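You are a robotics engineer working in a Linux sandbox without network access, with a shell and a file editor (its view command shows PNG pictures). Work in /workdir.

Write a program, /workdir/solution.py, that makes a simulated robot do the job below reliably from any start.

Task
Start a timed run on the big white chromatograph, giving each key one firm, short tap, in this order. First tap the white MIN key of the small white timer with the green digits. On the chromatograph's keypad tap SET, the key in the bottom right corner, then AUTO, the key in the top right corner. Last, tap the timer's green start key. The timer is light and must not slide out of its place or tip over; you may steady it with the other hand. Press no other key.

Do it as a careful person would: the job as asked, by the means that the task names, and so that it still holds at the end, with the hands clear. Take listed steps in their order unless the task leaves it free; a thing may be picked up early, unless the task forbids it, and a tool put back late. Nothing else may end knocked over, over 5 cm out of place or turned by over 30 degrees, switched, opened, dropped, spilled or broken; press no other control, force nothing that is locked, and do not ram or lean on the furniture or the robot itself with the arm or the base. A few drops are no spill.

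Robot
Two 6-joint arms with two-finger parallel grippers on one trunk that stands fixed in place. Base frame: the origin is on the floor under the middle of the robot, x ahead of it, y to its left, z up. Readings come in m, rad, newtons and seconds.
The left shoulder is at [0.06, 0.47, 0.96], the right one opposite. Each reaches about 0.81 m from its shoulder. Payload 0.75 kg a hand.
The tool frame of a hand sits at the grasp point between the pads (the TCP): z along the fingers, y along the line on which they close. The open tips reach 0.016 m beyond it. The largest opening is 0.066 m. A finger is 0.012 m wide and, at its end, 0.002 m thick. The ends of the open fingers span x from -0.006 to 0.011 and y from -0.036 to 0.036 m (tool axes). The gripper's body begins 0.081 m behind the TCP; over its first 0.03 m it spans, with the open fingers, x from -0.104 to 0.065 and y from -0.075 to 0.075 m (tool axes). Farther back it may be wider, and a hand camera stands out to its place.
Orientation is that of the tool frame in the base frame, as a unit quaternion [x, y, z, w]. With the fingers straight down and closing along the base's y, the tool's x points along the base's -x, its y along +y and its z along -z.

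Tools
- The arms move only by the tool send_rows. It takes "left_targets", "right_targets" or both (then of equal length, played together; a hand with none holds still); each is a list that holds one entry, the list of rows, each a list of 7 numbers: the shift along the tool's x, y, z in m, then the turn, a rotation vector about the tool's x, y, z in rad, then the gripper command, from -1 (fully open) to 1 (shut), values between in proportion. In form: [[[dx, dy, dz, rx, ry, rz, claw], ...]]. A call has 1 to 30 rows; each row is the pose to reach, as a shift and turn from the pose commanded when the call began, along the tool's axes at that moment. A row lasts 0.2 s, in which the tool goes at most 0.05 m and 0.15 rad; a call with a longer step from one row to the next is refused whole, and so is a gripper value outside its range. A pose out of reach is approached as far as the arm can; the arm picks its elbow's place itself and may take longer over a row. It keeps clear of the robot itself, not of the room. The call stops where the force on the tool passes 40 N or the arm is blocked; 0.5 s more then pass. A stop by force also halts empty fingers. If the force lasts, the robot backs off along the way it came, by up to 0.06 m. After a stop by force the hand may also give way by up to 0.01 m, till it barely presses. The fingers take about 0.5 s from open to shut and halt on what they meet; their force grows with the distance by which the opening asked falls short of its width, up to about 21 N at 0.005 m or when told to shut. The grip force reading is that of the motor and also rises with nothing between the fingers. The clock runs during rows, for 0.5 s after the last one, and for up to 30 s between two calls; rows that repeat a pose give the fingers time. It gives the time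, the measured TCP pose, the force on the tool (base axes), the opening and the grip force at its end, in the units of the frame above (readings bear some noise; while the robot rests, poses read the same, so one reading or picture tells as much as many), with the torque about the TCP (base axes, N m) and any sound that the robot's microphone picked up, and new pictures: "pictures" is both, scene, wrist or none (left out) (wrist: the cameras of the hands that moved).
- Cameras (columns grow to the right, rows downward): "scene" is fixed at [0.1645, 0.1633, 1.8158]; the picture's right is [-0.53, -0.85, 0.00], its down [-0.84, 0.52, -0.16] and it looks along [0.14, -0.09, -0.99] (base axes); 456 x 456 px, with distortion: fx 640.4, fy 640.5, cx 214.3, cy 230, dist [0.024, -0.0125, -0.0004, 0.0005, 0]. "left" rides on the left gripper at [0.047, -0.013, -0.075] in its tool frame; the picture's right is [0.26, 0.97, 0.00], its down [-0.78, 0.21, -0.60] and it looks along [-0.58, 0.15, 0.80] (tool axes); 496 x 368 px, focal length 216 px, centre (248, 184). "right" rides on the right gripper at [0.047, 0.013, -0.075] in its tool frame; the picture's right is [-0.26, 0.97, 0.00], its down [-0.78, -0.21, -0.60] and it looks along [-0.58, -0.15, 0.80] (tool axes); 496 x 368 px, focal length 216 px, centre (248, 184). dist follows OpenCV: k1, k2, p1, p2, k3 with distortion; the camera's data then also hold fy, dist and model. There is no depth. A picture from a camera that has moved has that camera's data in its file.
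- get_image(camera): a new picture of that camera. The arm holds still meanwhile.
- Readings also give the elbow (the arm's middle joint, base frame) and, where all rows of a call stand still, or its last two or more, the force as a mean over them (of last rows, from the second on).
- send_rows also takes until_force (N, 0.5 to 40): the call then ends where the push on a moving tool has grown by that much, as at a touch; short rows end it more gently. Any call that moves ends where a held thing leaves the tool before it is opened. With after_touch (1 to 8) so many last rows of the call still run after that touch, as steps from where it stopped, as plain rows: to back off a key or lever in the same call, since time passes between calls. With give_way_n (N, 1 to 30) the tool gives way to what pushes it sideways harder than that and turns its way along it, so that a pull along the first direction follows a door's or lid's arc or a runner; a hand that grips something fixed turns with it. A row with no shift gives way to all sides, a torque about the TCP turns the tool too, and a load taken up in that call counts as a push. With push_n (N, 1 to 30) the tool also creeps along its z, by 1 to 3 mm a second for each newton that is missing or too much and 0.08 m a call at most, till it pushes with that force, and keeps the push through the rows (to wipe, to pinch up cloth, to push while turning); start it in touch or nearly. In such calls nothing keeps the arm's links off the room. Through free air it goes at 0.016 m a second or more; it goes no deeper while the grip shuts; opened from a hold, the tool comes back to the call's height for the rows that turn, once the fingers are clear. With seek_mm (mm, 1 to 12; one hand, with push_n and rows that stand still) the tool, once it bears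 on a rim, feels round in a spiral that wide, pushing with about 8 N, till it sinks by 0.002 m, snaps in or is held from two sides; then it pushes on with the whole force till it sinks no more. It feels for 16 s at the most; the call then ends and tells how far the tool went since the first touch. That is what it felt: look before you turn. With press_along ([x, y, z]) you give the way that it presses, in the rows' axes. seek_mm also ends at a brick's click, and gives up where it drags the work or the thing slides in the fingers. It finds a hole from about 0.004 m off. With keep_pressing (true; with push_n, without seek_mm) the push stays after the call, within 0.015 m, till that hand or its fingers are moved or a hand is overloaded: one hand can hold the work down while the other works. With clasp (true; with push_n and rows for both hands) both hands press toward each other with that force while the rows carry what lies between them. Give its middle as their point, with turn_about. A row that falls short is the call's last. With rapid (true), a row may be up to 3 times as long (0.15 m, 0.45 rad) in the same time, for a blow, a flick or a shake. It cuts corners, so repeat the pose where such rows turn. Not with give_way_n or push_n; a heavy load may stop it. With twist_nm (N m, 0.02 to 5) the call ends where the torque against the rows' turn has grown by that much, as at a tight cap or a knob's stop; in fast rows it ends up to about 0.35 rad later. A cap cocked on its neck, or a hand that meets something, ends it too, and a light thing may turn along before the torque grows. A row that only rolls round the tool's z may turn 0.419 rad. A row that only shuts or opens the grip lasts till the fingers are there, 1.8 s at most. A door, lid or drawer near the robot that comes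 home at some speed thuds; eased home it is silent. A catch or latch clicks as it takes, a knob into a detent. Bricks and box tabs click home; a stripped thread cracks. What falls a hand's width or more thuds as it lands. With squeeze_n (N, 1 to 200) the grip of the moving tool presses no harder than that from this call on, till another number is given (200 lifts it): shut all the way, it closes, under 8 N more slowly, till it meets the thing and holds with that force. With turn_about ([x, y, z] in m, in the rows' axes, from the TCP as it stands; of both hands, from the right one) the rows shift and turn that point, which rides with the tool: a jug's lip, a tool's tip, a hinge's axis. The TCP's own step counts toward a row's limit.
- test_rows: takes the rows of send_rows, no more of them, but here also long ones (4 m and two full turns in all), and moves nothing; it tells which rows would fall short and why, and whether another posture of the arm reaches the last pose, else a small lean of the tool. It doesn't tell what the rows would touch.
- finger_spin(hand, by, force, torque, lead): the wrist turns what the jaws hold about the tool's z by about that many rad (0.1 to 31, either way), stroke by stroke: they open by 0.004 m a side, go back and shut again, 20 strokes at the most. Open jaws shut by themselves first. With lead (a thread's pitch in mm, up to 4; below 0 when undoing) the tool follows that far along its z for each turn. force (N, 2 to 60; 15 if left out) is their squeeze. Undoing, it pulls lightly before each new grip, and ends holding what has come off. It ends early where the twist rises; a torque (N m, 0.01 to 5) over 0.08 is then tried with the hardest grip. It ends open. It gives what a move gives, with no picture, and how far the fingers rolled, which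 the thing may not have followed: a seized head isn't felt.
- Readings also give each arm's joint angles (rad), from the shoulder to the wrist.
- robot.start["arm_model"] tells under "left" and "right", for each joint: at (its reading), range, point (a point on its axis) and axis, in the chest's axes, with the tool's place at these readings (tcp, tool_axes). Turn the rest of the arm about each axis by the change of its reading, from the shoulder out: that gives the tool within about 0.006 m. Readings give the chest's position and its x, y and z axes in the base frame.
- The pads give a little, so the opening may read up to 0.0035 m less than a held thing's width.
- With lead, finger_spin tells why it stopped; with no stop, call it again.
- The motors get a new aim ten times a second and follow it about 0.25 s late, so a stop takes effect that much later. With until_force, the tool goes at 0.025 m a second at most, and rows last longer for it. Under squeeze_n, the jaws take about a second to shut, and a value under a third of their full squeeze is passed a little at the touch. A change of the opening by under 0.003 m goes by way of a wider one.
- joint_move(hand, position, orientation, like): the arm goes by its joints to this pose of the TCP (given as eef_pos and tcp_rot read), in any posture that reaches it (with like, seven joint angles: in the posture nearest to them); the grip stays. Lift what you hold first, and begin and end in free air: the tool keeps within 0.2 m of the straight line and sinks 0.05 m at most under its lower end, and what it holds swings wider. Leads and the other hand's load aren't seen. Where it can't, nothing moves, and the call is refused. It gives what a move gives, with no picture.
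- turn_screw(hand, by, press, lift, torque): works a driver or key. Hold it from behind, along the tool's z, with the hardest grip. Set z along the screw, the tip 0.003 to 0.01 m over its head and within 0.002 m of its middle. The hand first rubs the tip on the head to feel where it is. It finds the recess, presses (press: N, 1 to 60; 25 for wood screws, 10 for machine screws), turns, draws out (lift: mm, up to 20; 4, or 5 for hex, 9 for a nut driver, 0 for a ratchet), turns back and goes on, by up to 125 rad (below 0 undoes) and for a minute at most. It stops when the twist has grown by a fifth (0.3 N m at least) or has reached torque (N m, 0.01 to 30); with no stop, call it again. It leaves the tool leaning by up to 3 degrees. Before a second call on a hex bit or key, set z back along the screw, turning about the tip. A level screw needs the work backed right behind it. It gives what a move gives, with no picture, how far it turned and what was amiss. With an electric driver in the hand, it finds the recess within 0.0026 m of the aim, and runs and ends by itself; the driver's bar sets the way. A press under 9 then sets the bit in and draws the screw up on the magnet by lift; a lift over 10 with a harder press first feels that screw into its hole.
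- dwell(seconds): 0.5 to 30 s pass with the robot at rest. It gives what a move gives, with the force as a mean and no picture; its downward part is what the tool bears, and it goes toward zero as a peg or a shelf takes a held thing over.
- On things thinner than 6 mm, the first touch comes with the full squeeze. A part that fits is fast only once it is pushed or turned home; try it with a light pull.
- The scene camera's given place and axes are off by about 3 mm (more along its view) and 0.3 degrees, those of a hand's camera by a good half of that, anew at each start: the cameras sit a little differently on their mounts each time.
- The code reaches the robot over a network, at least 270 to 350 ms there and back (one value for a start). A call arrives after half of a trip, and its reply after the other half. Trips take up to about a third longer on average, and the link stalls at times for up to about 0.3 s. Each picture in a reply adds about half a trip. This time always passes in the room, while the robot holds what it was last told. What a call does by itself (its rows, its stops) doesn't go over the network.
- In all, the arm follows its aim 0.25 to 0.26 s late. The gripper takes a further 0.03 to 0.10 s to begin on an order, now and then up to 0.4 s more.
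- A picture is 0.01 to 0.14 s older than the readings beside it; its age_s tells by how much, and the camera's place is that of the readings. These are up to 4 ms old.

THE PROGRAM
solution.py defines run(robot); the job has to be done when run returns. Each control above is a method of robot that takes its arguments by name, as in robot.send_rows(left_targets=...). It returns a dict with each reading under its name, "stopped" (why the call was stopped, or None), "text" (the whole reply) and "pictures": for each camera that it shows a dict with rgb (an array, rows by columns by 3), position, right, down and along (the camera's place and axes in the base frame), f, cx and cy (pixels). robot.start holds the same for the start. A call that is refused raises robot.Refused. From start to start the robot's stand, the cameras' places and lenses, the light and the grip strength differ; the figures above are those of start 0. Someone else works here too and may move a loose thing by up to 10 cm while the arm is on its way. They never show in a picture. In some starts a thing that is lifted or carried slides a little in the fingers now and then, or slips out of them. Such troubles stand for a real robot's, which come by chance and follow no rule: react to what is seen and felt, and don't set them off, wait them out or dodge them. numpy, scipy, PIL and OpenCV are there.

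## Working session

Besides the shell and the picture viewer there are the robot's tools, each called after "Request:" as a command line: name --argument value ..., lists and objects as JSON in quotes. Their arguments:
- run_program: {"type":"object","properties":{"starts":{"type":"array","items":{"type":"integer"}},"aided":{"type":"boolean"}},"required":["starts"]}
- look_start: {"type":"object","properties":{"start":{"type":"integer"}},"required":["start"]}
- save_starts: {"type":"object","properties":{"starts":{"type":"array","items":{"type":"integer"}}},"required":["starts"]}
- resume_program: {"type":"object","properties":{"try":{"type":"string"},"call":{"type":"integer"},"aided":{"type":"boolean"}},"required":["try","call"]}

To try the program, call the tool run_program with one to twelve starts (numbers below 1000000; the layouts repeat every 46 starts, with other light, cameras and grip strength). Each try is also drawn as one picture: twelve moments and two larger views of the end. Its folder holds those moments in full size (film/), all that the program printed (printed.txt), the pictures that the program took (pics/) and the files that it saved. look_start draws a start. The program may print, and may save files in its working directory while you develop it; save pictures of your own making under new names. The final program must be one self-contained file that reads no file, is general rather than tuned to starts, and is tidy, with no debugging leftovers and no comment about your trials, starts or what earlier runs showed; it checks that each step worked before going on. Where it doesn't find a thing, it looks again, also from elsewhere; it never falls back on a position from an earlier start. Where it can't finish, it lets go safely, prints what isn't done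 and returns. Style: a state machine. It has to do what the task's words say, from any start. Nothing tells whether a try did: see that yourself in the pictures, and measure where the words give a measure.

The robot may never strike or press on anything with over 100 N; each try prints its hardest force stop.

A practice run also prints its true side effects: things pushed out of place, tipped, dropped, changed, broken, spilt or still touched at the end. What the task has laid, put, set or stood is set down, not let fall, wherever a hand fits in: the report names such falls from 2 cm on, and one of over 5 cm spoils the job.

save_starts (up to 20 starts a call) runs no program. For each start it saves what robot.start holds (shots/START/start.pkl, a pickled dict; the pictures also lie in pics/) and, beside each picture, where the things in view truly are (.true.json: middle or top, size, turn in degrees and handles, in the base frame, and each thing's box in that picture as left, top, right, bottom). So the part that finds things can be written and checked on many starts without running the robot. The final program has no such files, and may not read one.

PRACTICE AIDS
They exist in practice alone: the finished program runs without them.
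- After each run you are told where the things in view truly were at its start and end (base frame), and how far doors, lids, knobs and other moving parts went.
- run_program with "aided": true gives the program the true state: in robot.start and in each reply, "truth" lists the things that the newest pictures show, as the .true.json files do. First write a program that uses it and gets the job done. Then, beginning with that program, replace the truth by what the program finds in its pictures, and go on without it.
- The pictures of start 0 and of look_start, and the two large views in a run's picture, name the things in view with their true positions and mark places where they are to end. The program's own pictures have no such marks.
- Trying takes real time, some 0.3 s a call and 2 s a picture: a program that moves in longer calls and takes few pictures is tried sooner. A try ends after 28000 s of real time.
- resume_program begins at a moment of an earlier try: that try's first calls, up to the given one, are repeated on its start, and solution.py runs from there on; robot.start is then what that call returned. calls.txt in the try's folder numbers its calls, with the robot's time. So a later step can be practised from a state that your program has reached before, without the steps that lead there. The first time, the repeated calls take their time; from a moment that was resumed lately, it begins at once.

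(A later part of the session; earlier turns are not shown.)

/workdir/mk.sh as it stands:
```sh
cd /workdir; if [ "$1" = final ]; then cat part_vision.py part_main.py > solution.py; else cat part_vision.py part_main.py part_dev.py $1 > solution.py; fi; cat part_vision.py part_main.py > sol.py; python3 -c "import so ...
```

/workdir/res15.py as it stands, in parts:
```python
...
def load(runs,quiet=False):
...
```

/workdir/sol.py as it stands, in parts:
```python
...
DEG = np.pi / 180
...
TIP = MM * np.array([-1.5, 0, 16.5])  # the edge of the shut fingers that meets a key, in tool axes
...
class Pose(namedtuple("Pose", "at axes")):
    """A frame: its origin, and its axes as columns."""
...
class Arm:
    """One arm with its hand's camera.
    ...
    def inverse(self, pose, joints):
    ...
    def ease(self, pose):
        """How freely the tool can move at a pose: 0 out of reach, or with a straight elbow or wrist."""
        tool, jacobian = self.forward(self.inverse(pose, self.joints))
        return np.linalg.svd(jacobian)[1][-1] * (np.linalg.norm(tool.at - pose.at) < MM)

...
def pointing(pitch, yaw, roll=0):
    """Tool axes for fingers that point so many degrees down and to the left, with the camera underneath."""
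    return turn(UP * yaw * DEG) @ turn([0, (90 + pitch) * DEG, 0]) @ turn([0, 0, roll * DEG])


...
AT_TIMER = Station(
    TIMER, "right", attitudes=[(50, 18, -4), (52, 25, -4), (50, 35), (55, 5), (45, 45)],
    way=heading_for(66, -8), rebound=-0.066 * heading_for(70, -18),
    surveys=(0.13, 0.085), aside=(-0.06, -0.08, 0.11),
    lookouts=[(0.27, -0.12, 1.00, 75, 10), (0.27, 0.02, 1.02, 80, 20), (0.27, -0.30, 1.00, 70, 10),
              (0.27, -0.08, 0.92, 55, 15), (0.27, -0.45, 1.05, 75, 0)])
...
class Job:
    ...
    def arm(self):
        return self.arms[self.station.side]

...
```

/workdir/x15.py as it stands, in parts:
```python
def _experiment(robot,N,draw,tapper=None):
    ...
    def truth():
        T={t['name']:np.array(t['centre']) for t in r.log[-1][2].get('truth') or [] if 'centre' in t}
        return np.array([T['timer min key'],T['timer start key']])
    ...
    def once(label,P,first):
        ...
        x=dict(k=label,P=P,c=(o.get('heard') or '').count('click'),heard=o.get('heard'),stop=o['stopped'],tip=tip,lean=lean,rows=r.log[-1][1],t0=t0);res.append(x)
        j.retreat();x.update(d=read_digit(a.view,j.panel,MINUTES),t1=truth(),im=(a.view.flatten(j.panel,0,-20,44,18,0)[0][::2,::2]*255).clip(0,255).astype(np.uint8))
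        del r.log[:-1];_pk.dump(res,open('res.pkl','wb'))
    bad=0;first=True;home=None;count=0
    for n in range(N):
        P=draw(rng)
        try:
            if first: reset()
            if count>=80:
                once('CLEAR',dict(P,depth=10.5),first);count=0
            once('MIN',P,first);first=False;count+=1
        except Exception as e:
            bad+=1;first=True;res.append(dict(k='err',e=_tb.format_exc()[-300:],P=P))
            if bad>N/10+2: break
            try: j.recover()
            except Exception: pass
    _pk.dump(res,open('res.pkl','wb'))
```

Request:
run_program --starts '[308,304,101,102,111,112]' --aided true

```text
start 308: the program ran to its end; ended at 2923 s after 1543 calls; force stops 17, the hardest at 40 N; side effects: timer was pushed out of place; timer clear was pressed out of turn; picture: runs/040_start308/film.png
truly, at the start (base frame, m): timer min key middle [0.501, -0.05, 0.738], slid to -0.0 (shut 0.0, open 0.002); set key on the white chromatograph middle [0.432, 0.138, 0.837], slid to -0.0 (shut 0.0, open 0.002); auto key on the white chromatograph middle [0.432, 0.138, 1.017], slid to -0.0 (shut 0.0, open 0.002); timer start key middle [0.501, -0.08, 0.738], slid to -0.0 (shut 0.0, open 0.002); stop key on the white chromatograph middle [0.432, 0.184, 1.017], slid to -0.0 (shut 0.0, open 0.002); start key on the white chromatograph middle [0.432, 0.23, 1.017], slid to -0.0 (shut 0.0, open 0.002); cool key on the white chromatograph middle [0.432, 0.184, 0.981], slid to -0.0 (shut 0.0, open 0.002); heat key on the white chromatograph middle [0.432, 0.23, 0.981], slid to -0.0 (shut 0.0, open 0.002); ignite key on the white chromatograph middle [0.432, 0.138, 0.981], slid to -0.0 (shut 0.0, open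 0.002); eight key on the white chromatograph middle [0.432, 0.184, 0.945], slid to -0.0 (shut 0.0, open 0.002); seven key on the white chromatograph middle [0.432, 0.23, 0.945], slid to -0.0 (shut 0.0, open 0.002); nine key on the white chromatograph middle [0.432, 0.138, 0.945], slid to -0.0 (shut 0.0, open 0.002); wash vial middle [0.505, 0.15, 1.223], turned -91.0 degrees; five key on the white chromatograph middle [0.432, 0.184, 0.909], slid to -0.0 (shut 0.0, open 0.002); four key on the white chromatograph middle [0.432, 0.23, 0.909], slid to -0.0 (shut 0.0, open 0.002); six key on the white chromatograph middle [0.432, 0.138, 0.909], slid to -0.0 (shut 0.0, open 0.002)
truly, at the end (base frame, m): timer min key middle [0.551, -0.008, 0.738], slid to -0.0 (shut 0.0, open 0.002); set key on the white chromatograph middle [0.432, 0.138, 0.837], slid to -0.0 (shut 0.0, open 0.002); auto key on the white chromatograph middle [0.432, 0.138, 1.017], slid to -0.0 (shut 0.0, open 0.002); timer start key middle [0.546, -0.037, 0.738], slid to -0.0 (shut 0.0, open 0.002); timer clear key middle [0.54, -0.067, 0.738], slid to -0.0 (shut 0.0, open 0.002); bench timer middle [0.569, -0.042, 0.737], turned -101.0 degrees; stop key on the white chromatograph middle [0.432, 0.184, 1.017], slid to -0.0 (shut 0.0, open 0.002); space key on the keyboard middle [0.633, -0.094, 0.728], slid to -0.0 (shut 0.0, open 0.003); start key on the white chromatograph middle [0.432, 0.23, 1.017], slid to -0.0 (shut 0.0, open 0.002); left alt key on the keyboard middle [0.649, -0.011, 0.728], slid to -0.0 (shut 0.0, open 0.003); v key on the keyboard middle [0.66, -0.062, 0.728], slid to -0.0 (shut 0.0, open 0.003); left fn key on the keyboard middle [0.653, 0.014, 0.728], slid to -0.0 (shut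 0.0, open 0.003); b key on the keyboard middle [0.656, -0.083, 0.728], slid to -0.0 (shut 0.0, open 0.003); c key on the keyboard middle [0.664, -0.042, 0.728], slid to -0.0 (shut 0.0, open 0.003); n key on the keyboard middle [0.652, -0.103, 0.728], slid to -0.0 (shut 0.0, open 0.003); x key on the keyboard middle [0.667, -0.022, 0.728], slid to -0.0 (shut 0.0, open 0.003)
truly, parts that move: timer min key slides from 0 (shut) to 2 (open) mm: -0 at the start, -0 to 2 on the way, -0 at the end; set key on the white chromatograph slides from 0 (shut) to 2 (open) mm: -0 at the start, -0 to -0 on the way, -0 at the end; auto key on the white chromatograph slides from 0 (shut) to 2 (open) mm: -0 at the start, -0 to -0 on the way, -0 at the end; timer start key slides from 0 (shut) to 2 (open) mm: -0 at the start, -0 to -0 on the way, -0 at the end; stop key on the white chromatograph slides from 0 (shut) to 2 (open) mm: -0 at the start, -0 to -0 on the way, -0 at the end; start key on the white chromatograph slides from 0 (shut) to 2 (open) mm: -0 at the start, -0 to -0 on the way, -0 at the end; cool key on the white chromatograph slides from 0 (shut) to 2 (open) mm: -0 at the start, -0 to -0 on the way, -0 at the end; heat key on the white chromatograph slides from 0 (shut) to 2 (open) mm: -0 at the start, -0 to -0 on the way, -0 at the end

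start 304: the program ran to its end; ended at 2902 s after 1532 calls; force stops 9, the hardest at 40 N; side effects: timer clear was pressed out of turn; picture: runs/040_start304/film.png
truly, at the start (base frame, m): timer min key middle [0.501, -0.05, 0.738], slid to -0.0 (shut 0.0, open 0.002); set key on the white chromatograph middle [0.432, 0.138, 0.837], slid to -0.0 (shut 0.0, open 0.002); auto key on the white chromatograph middle [0.432, 0.138, 1.017], slid to -0.0 (shut 0.0, open 0.002); timer start key middle [0.501, -0.08, 0.738], slid to -0.0 (shut 0.0, open 0.002); stop key on the white chromatograph middle [0.432, 0.184, 1.017], slid to -0.0 (shut 0.0, open 0.002); start key on the white chromatograph middle [0.432, 0.23, 1.017], slid to -0.0 (shut 0.0, open 0.002); cool key on the white chromatograph middle [0.432, 0.184, 0.981], slid to -0.0 (shut 0.0, open 0.002); ignite key on the white chromatograph middle [0.432, 0.138, 0.981], slid to -0.0 (shut 0.0, open 0.002); heat key on the white chromatograph middle [0.432, 0.23, 0.981], slid to -0.0 (shut 0.0, open 0.002); eight key on the white chromatograph middle [0.432, 0.184, 0.945], slid to -0.0 (shut 0.0, open 0.002); nine key on the white chromatograph middle [0.432, 0.138, 0.945], slid to -0.0 (shut 0.0, open 0.002); seven key on the white chromatograph middle [0.432, 0.23, 0.945], slid to -0.0 (shut 0.0, open 0.002); wash vial middle [0.505, 0.15, 1.223], turned -91.0 degrees; five key on the white chromatograph middle [0.432, 0.184, 0.909], slid to -0.0 (shut 0.0, open 0.002); six key on the white chromatograph middle [0.432, 0.138, 0.909], slid to -0.0 (shut 0.0, open 0.002); sampler carousel middle [0.54, 0.185, 1.214], turned to 0.0 degrees (shut 0.0, open 360.0)
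truly, at the end (base frame, m): timer min key middle [0.537, -0.033, 0.738], slid to -0.0 (shut 0.0, open 0.002); set key on the white chromatograph middle [0.432, 0.138, 0.837], slid to -0.0 (shut 0.0, open 0.002); auto key on the white chromatograph middle [0.432, 0.138, 1.017], slid to -0.0 (shut 0.0, open 0.002); timer start key middle [0.534, -0.062, 0.738], slid to -0.0 (shut 0.0, open 0.002); timer clear key middle [0.531, -0.092, 0.738], slid to -0.0 (shut 0.0, open 0.002); bench timer middle [0.558, -0.065, 0.737], turned -96.0 degrees; space key on the keyboard middle [0.627, -0.104, 0.728], slid to -0.0 (shut 0.0, open 0.003); stop key on the white chromatograph middle [0.432, 0.184, 1.017], slid to -0.0 (shut 0.0, open 0.002); left alt key on the keyboard middle [0.636, -0.02, 0.728], slid to -0.0 (shut 0.0, open 0.003); start key on the white chromatograph middle [0.432, 0.23, 1.017], slid to -0.0 (shut 0.0, open 0.002); v key on the keyboard middle [0.651, -0.07, 0.728], slid to -0.0 (shut 0.0, open 0.003); b key on the keyboard middle [0.649, -0.091, 0.728], slid to -0.0 (shut 0.0, open 0.003); c key on the keyboard middle [0.653, -0.05, 0.728], slid to -0.0 (shut 0.0, open 0.003); left fn key on the keyboard middle [0.638, 0.006, 0.728], slid to -0.0 (shut 0.0, open 0.003); n key on the keyboard middle [0.646, -0.111, 0.728], slid to -0.0 (shut 0.0, open 0.003); x key on the keyboard middle [0.655, -0.029, 0.728], slid to -0.0 (shut 0.0, open 0.003)
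truly, parts that move: timer min key slides from 0 (shut) to 2 (open) mm: -0 at the start, -0 to 1.1 on the way, -0 at the end; set key on the white chromatograph slides from 0 (shut) to 2 (open) mm: -0 at the start, -0 to -0 on the way, -0 at the end; auto key on the white chromatograph slides from 0 (shut) to 2 (open) mm: -0 at the start, -0 to -0 on the way, -0 at the end; timer start key slides from 0 (shut) to 2 (open) mm: -0 at the start, -0 to -0 on the way, -0 at the end; stop key on the white chromatograph slides from 0 (shut) to 2 (open) mm: -0 at the start, -0 to -0 on the way, -0 at the end; start key on the white chromatograph slides from 0 (shut) to 2 (open) mm: -0 at the start, -0 to -0 on the way, -0 at the end; cool key on the white chromatograph slides from 0 (shut) to 2 (open) mm: -0 at the start, -0 to -0 on the way, -0 at the end; ignite key on the white chromatograph slides from 0 (shut) to 2 (open) mm: -0 at the start, -0 to -0 on the way, -0 at the end

start 101: the program ran to its end; ended at 1434 s after 765 calls; force stops 8, the hardest at 40 N; side effects: timer clear was pressed out of turn; picture: runs/040_start101/film.png
truly, at the start (base frame, m): timer min key middle [0.501, 0.0, 0.738], slid to -0.0 (shut 0.0, open 0.002); set key on the white chromatograph middle [0.432, 0.188, 0.837], slid to -0.0 (shut 0.0, open 0.002); auto key on the white chromatograph middle [0.432, 0.188, 1.017], slid to -0.0 (shut 0.0, open 0.002); timer start key middle [0.501, -0.03, 0.738], slid to -0.0 (shut 0.0, open 0.002); start key on the white chromatograph middle [0.432, 0.28, 1.017], slid to -0.0 (shut 0.0, open 0.002); stop key on the white chromatograph middle [0.432, 0.234, 1.017], slid to -0.0 (shut 0.0, open 0.002); wash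 vial middle [0.505, 0.2, 1.223], turned -91.0 degrees; heat key on the white chromatograph middle [0.432, 0.28, 0.981], slid to -0.0 (shut 0.0, open 0.002); cool key on the white chromatograph middle [0.432, 0.234, 0.981], slid to -0.0 (shut 0.0, open 0.002); sampler carousel middle [0.54, 0.235, 1.214], turned to 0.0 degrees (shut 0.0, open 360.0); disc tray middle [0.502, -0.573, 1.04], slid to 0.0 (shut 0.0, open 0.145); ignite key on the white chromatograph middle [0.432, 0.188, 0.981], slid to -0.0 (shut 0.0, open 0.002); seven key on the white chromatograph middle [0.432, 0.28, 0.945], slid to -0.0 (shut 0.0, open 0.002); eight key on the white chromatograph middle [0.432, 0.234, 0.945], slid to -0.0 (shut 0.0, open 0.002); nine key on the white chromatograph middle [0.432, 0.188, 0.945], slid to -0.0 (shut 0.0, open 0.002); wash vial middle [0.575, 0.2, 1.223], turned -104.0 degrees
truly, at the end (base frame, m): timer min key middle [0.524, 0.023, 0.738], slid to -0.0 (shut 0.0, open 0.002); set key on the white chromatograph middle [0.432, 0.188, 0.837], slid to -0.0 (shut 0.0, open 0.002); auto key on the white chromatograph middle [0.432, 0.188, 1.017], slid to -0.0 (shut 0.0, open 0.002); timer start key middle [0.516, -0.006, 0.738], slid to -0.0 (shut 0.0, open 0.002); timer clear key middle [0.508, -0.035, 0.738], slid to -0.0 (shut 0.0, open 0.002); bench timer middle [0.539, -0.012, 0.737], turned -105.0 degrees; left fn key on the keyboard middle [0.627, 0.053, 0.728], slid to -0.0 (shut 0.0, open 0.003); space key on the keyboard middle [0.619, -0.057, 0.728], slid to -0.0 (shut 0.0, open 0.003); three key on the white chromatograph middle [0.432, 0.188, 0.873], slid to -0.0 (shut 0.0, open 0.002); c key on the keyboard middle [0.644, -0.002, 0.728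], slid to -0.0 (shut 0.0, open 0.003); v key on the keyboard middle [0.642, -0.023, 0.728], slid to -0.0 (shut 0.0, open 0.003); x key on the keyboard middle [0.645, 0.018, 0.728], slid to -0.0 (shut 0.0, open 0.003); left ctrl key on the keyboard middle [0.629, 0.081, 0.728], slid to -0.0 (shut 0.0, open 0.003); b key on the keyboard middle [0.641, -0.043, 0.728], slid to -0.0 (shut 0.0, open 0.003); z key on the keyboard middle [0.646, 0.038, 0.728], slid to -0.0 (shut 0.0, open 0.003); six key on the white chromatograph middle [0.432, 0.188, 0.909], slid to -0.0 (shut 0.0, open 0.002)
truly, parts that move: timer min key slides from 0 (shut) to 2 (open) mm: -0 at the start, -0 to 2 on the way, -0 at the end; set key on the white chromatograph slides from 0 (shut) to 2 (open) mm: -0 at the start, -0 to -0 on the way, -0 at the end; auto key on the white chromatograph slides from 0 (shut) to 2 (open) mm: -0 at the start, -0 to -0 on the way, -0 at the end; timer start key slides from 0 (shut) to 2 (open) mm: -0 at the start, -0 to -0 on the way, -0 at the end; start key on the white chromatograph slides from 0 (shut) to 2 (open) mm: -0 at the start, -0 to -0 on the way, -0 at the end; stop key on the white chromatograph slides from 0 (shut) to 2 (open) mm: -0 at the start, -0 to -0 on the way, -0 at the end; heat key on the white chromatograph slides from 0 (shut) to 2 (open) mm: -0 at the start, -0 to -0 on the way, -0 at the end; cool key on the white chromatograph slides from 0 (shut) to 2 (open) mm: -0 at the start, -0 to -0 on the way, -0 at the end

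start 102: the program ran to its end; ended at 1252 s after 660 calls; force stops 4, the hardest at 40 N; side effects: none; picture: runs/040_start102/film.png
truly, at the start (base frame, m): timer min key middle [0.551, -0.05, 0.738], slid to -0.0 (shut 0.0, open 0.002); set key on the white chromatograph middle [0.482, 0.138, 0.837], slid to -0.0 (shut 0.0, open 0.002); auto key on the white chromatograph middle [0.482, 0.138, 1.017], slid to -0.0 (shut 0.0, open 0.002); timer start key middle [0.551, -0.08, 0.738], slid to -0.0 (shut 0.0, open 0.002); stop key on the white chromatograph middle [0.482, 0.184, 1.017], slid to -0.0 (shut 0.0, open 0.002); start key on the white chromatograph middle [0.482, 0.23, 1.017], slid to -0.0 (shut 0.0, open 0.002); cool key on the white chromatograph middle [0.482, 0.184, 0.981], slid to -0.0 (shut 0.0, open 0.002); ignite key on the white chromatograph middle [0.482, 0.138, 0.981], slid to -0.0 (shut 0.0, open 0.002); heat key on the white chromatograph middle [0.482, 0.23, 0.981], slid to -0.0 (shut 0.0, open 0.002); eight key on the white chromatograph middle [0.482, 0.184, 0.945], slid to -0.0 (shut 0.0, open 0.002); nine key on the white chromatograph middle [0.482, 0.138, 0.945], slid to -0.0 (shut 0.0, open 0.002); seven key on the white chromatograph middle [0.482, 0.23, 0.945], slid to -0.0 (shut 0.0, open 0.002); wash vial middle [0.555, 0.15, 1.223], turned -91.0 degrees; five key on the white chromatograph middle [0.482, 0.184, 0.909], slid to -0.0 (shut 0.0, open 0.002); six key on the white chromatograph middle [0.482, 0.138, 0.909], slid to -0.0 (shut 0.0, open 0.002); four key on the white chromatograph middle [0.482, 0.23, 0.909], slid to -0.0 (shut 0.0, open 0.002)
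truly, at the end (base frame, m): timer min key middle [0.57, -0.024, 0.738], slid to -0.0 (shut 0.0, open 0.002); set key on the white chromatograph middle [0.482, 0.138, 0.837], slid to -0.0 (shut 0.0, open 0.002); auto key on the white chromatograph middle [0.482, 0.138, 1.017], slid to -0.0 (shut 0.0, open 0.002); timer start key middle [0.56, -0.052, 0.738], slid to -0.0 (shut 0.0, open 0.002); bench timer middle [0.583, -0.061, 0.737], turned -110.0 degrees; timer clear key middle [0.55, -0.081, 0.738], slid to -0.0 (shut 0.0, open 0.002); left alt key on the keyboard middle [0.672, -0.024, 0.728], slid to -0.0 (shut 0.0, open 0.003); left fn key on the keyboard middle [0.673, 0.002, 0.728], slid to -0.0 (shut 0.0, open 0.003); left ctrl key on the keyboard middle [0.675, 0.03, 0.728], slid to -0.0 (shut 0.0, open 0.003); x key on the keyboard middle [0.692, -0.033, 0.728], slid to -0.0 (shut 0.0, open 0.003); c key on the keyboard middle [0.691, -0.053, 0.728], slid to -0.0 (shut 0.0, open 0.003); z key on the keyboard middle [0.693, -0.012, 0.728], slid to -0.0 (shut 0.0, open 0.003); space key on the keyboard middle [0.667, -0.108, 0.728], slid to -0.0 (shut 0.0, open 0.003); v key on the keyboard middle [0.689, -0.074, 0.728], slid to -0.0 (shut 0.0, open 0.003); left shift key on the keyboard middle [0.695, 0.021, 0.728], slid to -0.0 (shut 0.0, open 0.003); b key on the keyboard middle [0.688, -0.094, 0.728], slid to -0.0 (shut 0.0, open 0.003)
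truly, parts that move: timer min key slides from 0 (shut) to 2 (open) mm: -0 at the start, -0 to 2 on the way, -0 at the end; set key on the white chromatograph slides from 0 (shut) to 2 (open) mm: -0 at the start, -0 to -0 on the way, -0 at the end; auto key on the white chromatograph slides from 0 (shut) to 2 (open) mm: -0 at the start, -0 to -0 on the way, -0 at the end; timer start key slides from 0 (shut) to 2 (open) mm: -0 at the start, -0 to -0 on the way, -0 at the end; stop key on the white chromatograph slides from 0 (shut) to 2 (open) mm: -0 at the start, -0 to -0 on the way, -0 at the end; start key on the white chromatograph slides from 0 (shut) to 2 (open) mm: -0 at the start, -0 to -0 on the way, -0 at the end; cool key on the white chromatograph slides from 0 (shut) to 2 (open) mm: -0 at the start, -0 to -0 on the way, -0 at the end; ignite key on the white chromatograph slides from 0 (shut) to 2 (open) mm: -0 at the start, -0 to -0 on the way, -0 at the end

start 111: the program ran to its end; ended at 1896 s after 1040 calls; force stops 51, the hardest at 40 N; side effects: none; picture: runs/040_start111/film.png
truly, at the start (base frame, m): timer min key middle [0.551, -0.05, 0.738], slid to -0.0 (shut 0.0, open 0.002); set key on the white chromatograph middle [0.482, 0.138, 0.837], slid to -0.0 (shut 0.0, open 0.002); auto key on the white chromatograph middle [0.482, 0.138, 1.017], slid to -0.0 (shut 0.0, open 0.002); timer start key middle [0.551, -0.08, 0.738], slid to -0.0 (shut 0.0, open 0.002); stop key on the white chromatograph middle [0.482, 0.184, 1.017], slid to -0.0 (shut 0.0, open 0.002); start key on the white chromatograph middle [0.482, 0.23, 1.017], slid to -0.0 (shut 0.0, open 0.002); cool key on the white chromatograph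 middle [0.482, 0.184, 0.981], slid to -0.0 (shut 0.0, open 0.002); ignite key on the white chromatograph middle [0.482, 0.138, 0.981], slid to -0.0 (shut 0.0, open 0.002); heat key on the white chromatograph middle [0.482, 0.23, 0.981], slid to -0.0 (shut 0.0, open 0.002); eight key on the white chromatograph middle [0.482, 0.184, 0.945], slid to -0.0 (shut 0.0, open 0.002); nine key on the white chromatograph middle [0.482, 0.138, 0.945], slid to -0.0 (shut 0.0, open 0.002); seven key on the white chromatograph middle [0.482, 0.23, 0.945], slid to -0.0 (shut 0.0, open 0.002); wash vial middle [0.555, 0.15, 1.223], turned -91.0 degrees; five key on the white chromatograph middle [0.482, 0.184, 0.909], slid to -0.0 (shut 0.0, open 0.002); six key on the white chromatograph middle [0.482, 0.138, 0.909], slid to -0.0 (shut 0.0, open 0.002); four key on the white chromatograph middle [0.482, 0.23, 0.909], slid to -0.0 (shut 0.0, open 0.002)
truly, at the end (base frame, m): timer min key middle [0.576, -0.026, 0.738], slid to -0.0 (shut 0.0, open 0.002); set key on the white chromatograph middle [0.482, 0.138, 0.837], slid to -0.0 (shut 0.0, open 0.002); auto key on the white chromatograph middle [0.482, 0.138, 1.017], slid to -0.0 (shut 0.0, open 0.002); timer start key middle [0.566, -0.054, 0.738], slid to -0.0 (shut 0.0, open 0.002); bench timer middle [0.588, -0.062, 0.737], turned -111.0 degrees; timer clear key middle [0.555, -0.082, 0.738], slid to -0.0 (shut 0.0, open 0.002); left alt key on the keyboard middle [0.678, -0.023, 0.728], slid to -0.0 (shut 0.0, open 0.003); left fn key on the keyboard middle [0.68, 0.002, 0.728], slid to -0.0 (shut 0.0, open 0.003); left ctrl key on the keyboard middle [0.682, 0.03, 0.728], slid to -0.0 (shut 0.0, open 0.003); x key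 on the keyboard middle [0.698, -0.033, 0.728], slid to -0.0 (shut 0.0, open 0.003); space key on the keyboard middle [0.671, -0.108, 0.728], slid to -0.0 (shut 0.0, open 0.003); c key on the keyboard middle [0.696, -0.053, 0.728], slid to -0.0 (shut 0.0, open 0.003); z key on the keyboard middle [0.699, -0.012, 0.728], slid to -0.0 (shut 0.0, open 0.003); v key on the keyboard middle [0.695, -0.073, 0.728], slid to -0.0 (shut 0.0, open 0.003); left shift key on the keyboard middle [0.702, 0.021, 0.728], slid to -0.0 (shut 0.0, open 0.003); b key on the keyboard middle [0.693, -0.094, 0.728], slid to -0.0 (shut 0.0, open 0.003)
truly, parts that move: timer min key slides from 0 (shut) to 2 (open) mm: -0 at the start, -0 to 2 on the way, -0 at the end; set key on the white chromatograph slides from 0 (shut) to 2 (open) mm: -0 at the start, -0 to -0 on the way, -0 at the end; auto key on the white chromatograph slides from 0 (shut) to 2 (open) mm: -0 at the start, -0 to -0 on the way, -0 at the end; timer start key slides from 0 (shut) to 2 (open) mm: -0 at the start, -0 to -0 on the way, -0 at the end; stop key on the white chromatograph slides from 0 (shut) to 2 (open) mm: -0 at the start, -0 to -0 on the way, -0 at the end; start key on the white chromatograph slides from 0 (shut) to 2 (open) mm: -0 at the start, -0 to -0 on the way, -0 at the end; cool key on the white chromatograph slides from 0 (shut) to 2 (open) mm: -0 at the start, -0 to -0 on the way, -0 at the end; ignite key on the white chromatograph slides from 0 (shut) to 2 (open) mm: -0 at the start, -0 to -0 on the way, -0 at the end

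start 112: the program ran to its end; ended at 2912 s after 1535 calls; force stops 8, the hardest at 40 N; side effects: timer clear was pressed out of turn; picture: runs/040_start112/film.png
truly, at the start (base frame, m): timer min key middle [0.501, -0.05, 0.738], slid to -0.0 (shut 0.0, open 0.002); set key on the white chromatograph middle [0.432, 0.138, 0.837], slid to -0.0 (shut 0.0, open 0.002); auto key on the white chromatograph middle [0.432, 0.138, 1.017], slid to -0.0 (shut 0.0, open 0.002); timer start key middle [0.501, -0.08, 0.738], slid to -0.0 (shut 0.0, open 0.002); stop key on the white chromatograph middle [0.432, 0.184, 1.017], slid to -0.0 (shut 0.0, open 0.002); start key on the white chromatograph middle [0.432, 0.23, 1.017], slid to -0.0 (shut 0.0, open 0.002); cool key on the white chromatograph middle [0.432, 0.184, 0.981], slid to -0.0 (shut 0.0, open 0.002); ignite key on the white chromatograph middle [0.432, 0.138, 0.981], slid to -0.0 (shut 0.0, open 0.002); heat key on the white chromatograph middle [0.432, 0.23, 0.981], slid to -0.0 (shut 0.0, open 0.002); eight key on the white chromatograph middle [0.432, 0.184, 0.945], slid to -0.0 (shut 0.0, open 0.002); nine key on the white chromatograph middle [0.432, 0.138, 0.945], slid to -0.0 (shut 0.0, open 0.002); wash vial middle [0.505, 0.15, 1.223], turned -91.0 degrees; seven key on the white chromatograph middle [0.432, 0.23, 0.945], slid to -0.0 (shut 0.0, open 0.002); five key on the white chromatograph middle [0.432, 0.184, 0.909], slid to -0.0 (shut 0.0, open 0.002); sampler carousel middle [0.54, 0.185, 1.214], turned to 0.0 degrees (shut 0.0, open 360.0); six key on the white chromatograph middle [0.432, 0.138, 0.909], slid to -0.0 (shut 0.0, open 0.002)
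truly, at the end (base frame, m): timer min key middle [0.535, -0.028, 0.738], slid to -0.0 (shut 0.0, open 0.002); set key on the white chromatograph middle [0.432, 0.138, 0.837], slid to -0.0 (shut 0.0, open 0.002); auto key on the white chromatograph middle [0.432, 0.138, 1.017], slid to -0.0 (shut 0.0, open 0.002); timer start key middle [0.527, -0.057, 0.738], slid to -0.0 (shut 0.0, open 0.002); timer clear key middle [0.52, -0.086, 0.738], slid to -0.0 (shut 0.0, open 0.002); bench timer middle [0.551, -0.063, 0.737], turned -104.0 degrees; stop key on the white chromatograph middle [0.432, 0.184, 1.017], slid to -0.0 (shut 0.0, open 0.002); start key on the white chromatograph middle [0.432, 0.23, 1.017], slid to -0.0 (shut 0.0, open 0.002); cool key on the white chromatograph middle [0.432, 0.184, 0.981], slid to -0.0 (shut 0.0, open 0.002); ignite key on the white chromatograph middle [0.432, 0.138, 0.981], slid to -0.0 (shut 0.0, open 0.002); space key on the keyboard middle [0.627, -0.105, 0.728], slid to -0.0 (shut 0.0, open 0.003); heat key on the white chromatograph middle [0.432, 0.23, 0.981], slid to -0.0 (shut 0.0, open 0.002); three key on the white chromatograph middle [0.432, 0.138, 0.873], slid to -0.0 (shut 0.0, open 0.002); left fn key on the keyboard middle [0.638, 0.005, 0.728], slid to -0.0 (shut 0.0, open 0.003); v key on the keyboard middle [0.651, -0.071, 0.728], slid to -0.0 (shut 0.0, open 0.003); c key on the keyboard middle [0.653, -0.051, 0.728], slid to -0.0 (shut 0.0, open 0.003)
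truly, parts that move: timer min key slides from 0 (shut) to 2 (open) mm: -0 at the start, -0 to 1.3 on the way, -0 at the end; set key on the white chromatograph slides from 0 (shut) to 2 (open) mm: -0 at the start, -0 to -0 on the way, -0 at the end; auto key on the white chromatograph slides from 0 (shut) to 2 (open) mm: -0 at the start, -0 to -0 on the way, -0 at the end; timer start key slides from 0 (shut) to 2 (open) mm: -0 at the start, -0 to -0 on the way, -0 at the end; stop key on the white chromatograph slides from 0 (shut) to 2 (open) mm: -0 at the start, -0 to -0 on the way, -0 at the end; start key on the white chromatograph slides from 0 (shut) to 2 (open) mm: -0 at the start, -0 to -0 on the way, -0 at the end; cool key on the white chromatograph slides from 0 (shut) to 2 (open) mm: -0 at the start, -0 to -0 on the way, -0 at the end; ignite key on the white chromatograph slides from 0 (shut) to 2 (open) mm: -0 at the start, -0 to -0 on the way, -0 at the end
```

```bash
cd /workdir && cp final_v37.py solution.py; python3 res15.py 040 depth step way ol up
```

```text
040_start101 clicks [21 43 35  4] counts [22 77  3  1] stops 6 errs 33 drift [23. 23. 15. 24.]
040_start102 clicks [18 37 21  1  1] counts [18 58  2] stops 3 errs 33 drift [19. 26.  9. 28.]
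040_start111 clicks [27 53 50  5] counts [ 22 109   4] stops 26 errs 33 drift [25. 24. 15. 26.]
040_start112 clicks [  4 127 147  18   4] counts [  4 286   9   1] stops 8 errs 0 drift [34. 22. 26. 23.]
040_start304 clicks [  9 176 108   7] counts [  6 284  10] stops 9 errs 0 drift [36. 17. 33. 18.]
040_start308 clicks [  2 184 103  10   1] counts [  2 291   7] stops 16 errs 0 drift [50. 42. 45. 43.]
noclick 81/1216 0:-2.86 pitch:-0.10 yaw:-0.31 roll:-0.19 way:-0.10 wy:-0.02 depth:-0.02 step:+0.49 ow:-0.11 oy:-0.03 ol:+0.12 up:-0.03 n:-0.34 se 0.12
2click 515/1216 0:-0.35 pitch:-0.16 yaw:-0.02 roll:+0.02 way:+0.69 wy:+0.18 depth:+0.03 step:-0.08 ow:+0.06 oy:-0.07 ol:-0.13 up:+0.06 n:+0.19 se 0.06
stop 68/1216 0:-3.17 pitch:+0.15 yaw:+0.20 roll:+0.26 way:-0.10 wy:+0.10 depth:+0.31 step:-0.32 ow:+0.23 oy:+0.51 ol:+0.40 up:-0.01 n:-0.05 se 0.13
miss 74/1216 0:-3.00 pitch:-0.02 yaw:-0.39 roll:-0.22 way:-0.12 wy:+0.15 depth:+0.05 step:+0.40 ow:-0.10 oy:-0.01 ol:+0.06 up:+0.06 n:-0.45 se 0.12
2count 37/1216 0:-3.72 pitch:+0.17 yaw:-0.23 roll:-0.16 way:+0.23 wy:+0.29 depth:-0.21 step:-0.01 ow:+0.35 oy:-0.15 ol:+0.04 up:-0.28 n:+0.15 se 0.17
  way 57.8: z16 c66 s17 m15 d6 | 61.5: z21 c67 s15 m19 d7 | 65.3: z16 c88 s10 m16 d7 | 68.9: z13 c139 s14 m10 d7 | 72.3: z15 c158 s12 m14 d10
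  depth 9.3: z15 c108 s8 m12 d12 | 10.0: z15 c94 s13 m13 d7 | 10.6: z20 c110 s13 m18 d8 | 11.2: z15 c97 s13 m16 d2 | 11.7: z16 c109 s21 m15 d8
  step 4.6: z11 c101 s27 m12 d8 | 5.7: z9 c109 s9 m9 d8 | 6.9: z10 c111 s9 m9 d7 | 8.2: z22 c98 s13 m17 d9 | 9.4: z29 c96 s10 m27 d5
  ol 53.7: z15 c109 s11 m14 d4 | 60.8: z19 c104 s7 m18 d11 | 67.4: z8 c105 s10 m10 d6 | 74.2: z25 c117 s18 m21 d10 | 81.4: z14 c84 s22 m11 d6
  up -1.5: z13 c104 s14 m11 d12 | -0.6: z19 c98 s14 m15 d6 | 0.3: z15 c110 s17 m13 d8 | 1.2: z18 c92 s10 m19 d4 | 2.1: z17 c113 s13 m17 d7
[((0, 0, 0), 71), ((0, 1, 0), 9), ((0, 2, 0), 1), ((1, 0, 0), 2), ((1, 1, 0), 586), ((1, 1, 1), 18), ((1, 2, 0), 12), ((1, 2, 1), 1), ((1, 3, 0), 1), ((2, 0, 0), 1), ((2, 1, 0), 419), ((2, 1, 1), 26), ((2, 2, 0), 17), ((2, 2, 1), 1), ((3, 1, 0), 28), ((3, 1, 1), 14), ((3, 2, 1), 3), ((4, 1, 0), 1), ((4, 1, 1), 4), ((4, 3, 1), 1)]
```

```bash
cd /workdir && cmp solution.py final_v37.py && python3 - <<'E'
import pickle,glob,collections,numpy as np
from res15 import *
A=load(['040'],True)
for f in sorted(glob.glob('runs/040*/res.pkl')):
    R=pickle.load(open(f,'rb'))
    print(f.split('/')[1],dict(collections.Counter(r['e'].strip().split('\n')[-1][-70:] for r in R if 'e' in r)))
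    if any('e' in r for r in R): print('  ',''.join('e' if 'e' in r else '.' for r in R))
    print('  ',''.join('s' if r['stop'] and r['inc']==1 else '.' if r['inc']==1 else str(r['inc']) for r in A if r['run']==f))
for r in A:
    h=np.degrees(np.arctan2(r['t0'][1,0]-r['t0'][0,0],r['t0'][0,1]-r['t0'][1,1]));r['byaw']=h+r['P']['yaw']
for lo in range(-15,25,5):
    B=[r for r in A if lo<=r['byaw']<lo+5]
    print(lo,len(B),'miss',sum(r['inc']==0 for r in B),'dbl',sum(r['inc']>1 for r in B),'stop',sum(bool(r['stop']) for r in B))
L=collections.defaultdict(list)
for r in A: L[tuple(r['lean'].astype(int).tolist())].append(r)
for k,B in sorted(L.items(),key=lambda x:-len(x[1]))[:10]: print(k,len(B),'miss',sum(r['inc']==0 for r in B),'dbl',sum(r['inc']>1 for r in B),'2click',sum(r['c']>1 for r in B),'stop',sum(bool(r['stop']) for r in B))
E
```

```text
040_start101 {"<run_path>.Trouble: the fingertip doesn't settle in front of the key": 13, '<run_path>.Trouble: the timer is out of reach': 20}
   .....................................................e...........e...e..ee.....e..e.ee.e.e..e.e.ee..e....eee.e.e....e.eee..e..eee.e.e.e.e
   ...2.....s...................s..............30....00.20.s........20.00..00.0s.s000..0..000.....s0000..0
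040_start102 {'<run_path>.Trouble: the timer is not where it was last seen': 1, "<run_path>.Trouble: the fingertip doesn't settle in front of the key": 17, '<run_path>.Trouble: the timer is out of reach': 15}
   ......................e...................e...e..e.e......eeee.ee..ee..ee.e...ee.e...e...ee.e.eee.ee.e.ee....ee
   .....s.......................................000...00....00.0.s02.0s00.0020000
040_start111 {"<run_path>.Trouble: the fingertip doesn't settle in front of the key": 19, '<run_path>.Trouble: the timer is out of reach': 12, '<run_path>.Trouble: the timer is not where it was last seen': 1, 's are from after the stop); the commanded pose is now the measured one': 1}
   ....................................................................e.e..e.........e.....e............eeee.e..e.e.e.e......eeee.eeee....e.ee.........e.e.e..ee....e.....e.e
   .........s..s........s...................s..0..sss0...s000.0.s0...s00ssss..02.0.s..0s..2s.....0.......2.sss0..0.s.0.s0...ss..00..00s0.2
040_start112 {}
   s...............3..........0..s.....s......................................................................2............................2......0..............2....2.................2.....0.........................2.2.s......s..................................0..................2......s........2.....
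040_start304 {}
   .s........2....0..2..................0..................................................................2..........2...2........2..............0...............0..........s.....s.....................2....s...2.....s......2............0........................................2..s....0..s..............
040_start308 {}
   ..2......s..................s.................................s...............................s.....................................2...........s......................................2......2.......0..................ss........................s.................2..s.....02.s...s...2s....s...s....s...
-15 0 miss 0 dbl 0 stop 0
-10 32 miss 8 dbl 1 stop 1
-5 177 miss 38 dbl 7 stop 14
0 293 miss 18 dbl 18 stop 20
5 346 miss 7 dbl 5 stop 19
10 237 miss 3 dbl 4 stop 10
15 93 miss 0 dbl 2 stop 3
20 38 miss 0 dbl 0 stop 1
(-1, 1, -1, -1, -1, 1) 703 miss 17 dbl 21 2click 326 stop 32
(-1, 1, 1, -1, -1, 1) 225 miss 14 dbl 7 2click 111 stop 12
(-1, 1, -1, -1, -1, -1) 112 miss 7 dbl 4 2click 32 stop 9
(-1, 1, -1, 1, -1, -1) 95 miss 12 dbl 1 2click 27 stop 9
(-1, 1, -1, 1, -1, 1) 19 miss 3 dbl 1 2click 4 stop 2
(-1, 1, -1, 1, 1, -1) 15 miss 9 dbl 0 2click 0 stop 1
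(1, 1, -1, -1, -1, 1) 14 miss 1 dbl 1 2click 7 stop 0
(-1, -1, 1, -1, -1, 1) 6 miss 1 dbl 0 2click 3 stop 1
(1, 1, -1, 1, 1, -1) 5 miss 5 dbl 0 2click 0 stop 0
(1, 1, -1, -1, 1, 1) 3 miss 2 dbl 0 2click 0 stop 0
```

```bash
cd /workdir && cat > pool.py <<'E'
import pickle,glob,collections,numpy as np
from res15 import load,report
import sol
from sol import *
class Rb: pass
rb=Rb();rb.start=pickle.load(open('shots/0/start.pkl','rb'));arm=Arm(rb,'right')
arm.joints=arm.inverse(Pose(np.array([.45,-.08,.8]),pointing(50,18)),arm.joints)
A=[]
for r in load(['040'],True):
    h=np.degrees(np.arctan2(r['t0'][1,0]-r['t0'][0,0],r['t0'][0,1]-r['t0'][1,1]));r['h']=h;r['at']=r['t0'][0];A.append(r)
for f in sorted(glob.glob('runs/03[56]*/res.pkl')):
    T=[r for r in pickle.load(open(f,'rb')) if 'd' in r];d0=0
    for i,r in enumerate(T):
        nx=T[i+1]['d'] if i+1<len(T) else None
        if nx is not None and (nx-d0)%10==2 and (r['d']-d0)%10>2: r['d']=(d0+1)%10
        r['inc']=(r['d']-d0)%10;d0=r['d'];r['h']=-2;r['P']['n']=i;r['P'].setdefault('up',0);r['run']=f
    A+=T[:92]
for r in A:
    P=r['P'];R=pointing(P['pitch'],P['yaw']+r['h'],P['roll']);r['ease']=arm.ease(Pose(np.array(r['at'])-R@TIP,R))
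def table(name,f,B=A,k=7):
    x=np.array([f(r) for r in B]);q=np.quantile(x,np.linspace(0,1,k+1))
    print(name,'n',len(B)//k,' | '.join('%.3g: m%d d%d s%d'%(np.median(x[m]),sum(r['inc']==0 for r in C),sum(r['inc']>1 for r in C),sum(bool(r['stop']) for r in C)) for a in range(k) for m in [(x>=q[a])&(x<=q[a+1])] for C in [[r for r,t in zip(B,m) if t]]))
if __name__=='__main__':
    table('ease',lambda r:r['ease'],k=10)
    B=[r for r in A if r['ease']>0.05]
    table('h',lambda r:r['h']+np.random.rand()*1e-3,B)
    for n in 'n pitch yaw roll way wy depth ow oy ol'.split(): table(n,lambda r:r['P'][n],B)
    table('ow-way',lambda r:r['P']['ow']-r['P']['way'],B)
    for at in((.501,0,.738),(.551,-.05,.738),(.501,-.05,.738)):
        print(at,[round(arm.ease(Pose(np.array(at)-R@TIP,R)),3) for a in AT_TIMER.attitudes for R in [pointing(*a)]])
E
python3 pool.py
```

```text
ease n 215 0.0472: m43 d3 s2 | 0.0632: m30 d10 s18 | 0.0722: m5 d6 s19 | 0.0787: m2 d3 s7 | 0.0829: m4 d9 s8 | 0.0861: m3 d4 s7 | 0.0884: m3 d3 s5 | 0.0902: m3 d5 s6 | 0.0923: m2 d8 s5 | 0.0971: m7 d5 s1
h n 287 -17.8: m34 d12 s28 | -13.6: m18 d9 s11 | -9.46: m4 d11 s16 | -3.81: m0 d1 s9 | -2: m10 d8 s2 | -2: m5 d5 s4 | -2: m5 d8 s8
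n n 287 8: m6 d8 s10 | 26: m5 d3 s8 | 42: m13 d3 s9 | 60: m25 d9 s13 | 86: m23 d9 s12 | 156: m7 d12 s10 | 254: m4 d10 s18
pitch n 287 42.9: m9 d8 s4 | 46.3: m13 d7 s6 | 48.1: m12 d4 s13 | 49.6: m8 d6 s9 | 51.1: m10 d8 s19 | 52.8: m11 d9 s16 | 55.6: m13 d12 s11
yaw n 287 10.4: m15 d13 s14 | 13.4: m12 d6 s9 | 15.9: m17 d8 s12 | 18: m18 d8 s11 | 20.5: m5 d6 s16 | 23.2: m4 d8 s12 | 27.2: m5 d5 s4
roll n 287 -16.2: m3 d3 s3 | -10.5: m19 d10 s7 | -7.9: m12 d10 s15 | -5.44: m10 d10 s9 | -2.8: m7 d6 s13 | -0.11: m13 d8 s17 | 3.34: m12 d7 s14
way n 287 57.7: m13 d7 s16 | 60.7: m8 d9 s10 | 63.1: m13 d6 s10 | 65.1: m9 d6 s4 | 67: m12 d6 s10 | 69.2: m8 d9 s15 | 71.9: m13 d11 s13
wy n 287 -21.2: m13 d6 s12 | -17.1: m10 d8 s7 | -13.5: m8 d3 s10 | -9.92: m9 d8 s9 | -5.72: m8 d8 s15 | -2.02: m9 d6 s9 | 3.7: m19 d15 s16
depth n 287 8.89: m11 d7 s6 | 9.23: m11 d11 s5 | 9.54: m6 d7 s5 | 9.85: m6 d6 s8 | 10.3: m12 d10 s15 | 11: m17 d5 s15 | 11.6: m13 d8 s24
ow n 287 58: m19 d3 s8 | 61.9: m8 d13 s14 | 65: m10 d9 s8 | 67.9: m9 d2 s10 | 70.6: m7 d5 s13 | 73.2: m12 d11 s14 | 76: m11 d11 s11
oy n 287 -31.5: m13 d11 s5 | -27.8: m10 d6 s1 | -23.8: m8 d8 s7 | -19.5: m8 d8 s18 | -15.5: m8 d6 s9 | -12.1: m16 d9 s14 | -6.21: m13 d6 s24
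ol n 287 54.5: m14 d6 s13 | 61.1: m10 d12 s3 | 64.7: m5 d6 s7 | 67.7: m6 d8 s4 | 71.2: m15 d6 s12 | 75.1: m15 d8 s16 | 80.6: m11 d8 s23
ow-way n 287 -9.5: m15 d9 s10 | -3.43: m13 d5 s14 | 0.0292: m11 d9 s11 | 2.58: m8 d8 s7 | 5.46: m3 d7 s10 | 8.61: m14 d8 s13 | 13.4: m12 d8 s13
(0.501, 0, 0.738) [np.float64(0.087), np.float64(0.085), np.float64(0.061), np.float64(0.087), np.float64(0.008)]
(0.551, -0.05, 0.738) [np.float64(0.079), np.float64(0.079), np.float64(0.06), np.float64(0.091), np.float64(0.015)]
(0.501, -0.05, 0.738) [np.float64(0.077), np.float64(0.066), np.float64(0.032), np.float64(0.105), np.float64(0.028)]
```

```bash
cd /workdir && python3 - <<'E'
s=open('x15.py').read()
s=s.replace("            if count>=80:\n                once('CLEAR',dict(P,depth=10.5),first);count=0",
"            t=truth();h=np.arctan2(t[1,0]-t[0,0],t[0,1]-t[1,1])\n            if t[0,0]>.565: break\n            if count>=80 or h<-4*DEG:\n                once('CLEAR',dict(P,depth=9.5,way=48,ow=52,wy=-12,side=6),first);count=0")
open('x15.py','w').write(s)
E
cat > x15b.py <<'E'

def run(robot):
    def draw(rng):
        U=rng.uniform;way=U(38,60);nd=U(7,9)
        return dict(pitch=U(46,53),yaw=U(14,22),roll=U(-8,0),way=way,wy=U(-20,4),depth=nd/np.cos((way-37)*DEG),step=6.5,ow=way+U(-4,14),oy=U(-32,-12),ol=U(58,68),up=U(-.5,2.5),side=U(-3,7))
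    _experiment(robot,110,draw)
E
sh mk.sh "x15.py x15b.py"
```

```text
(no output)
```

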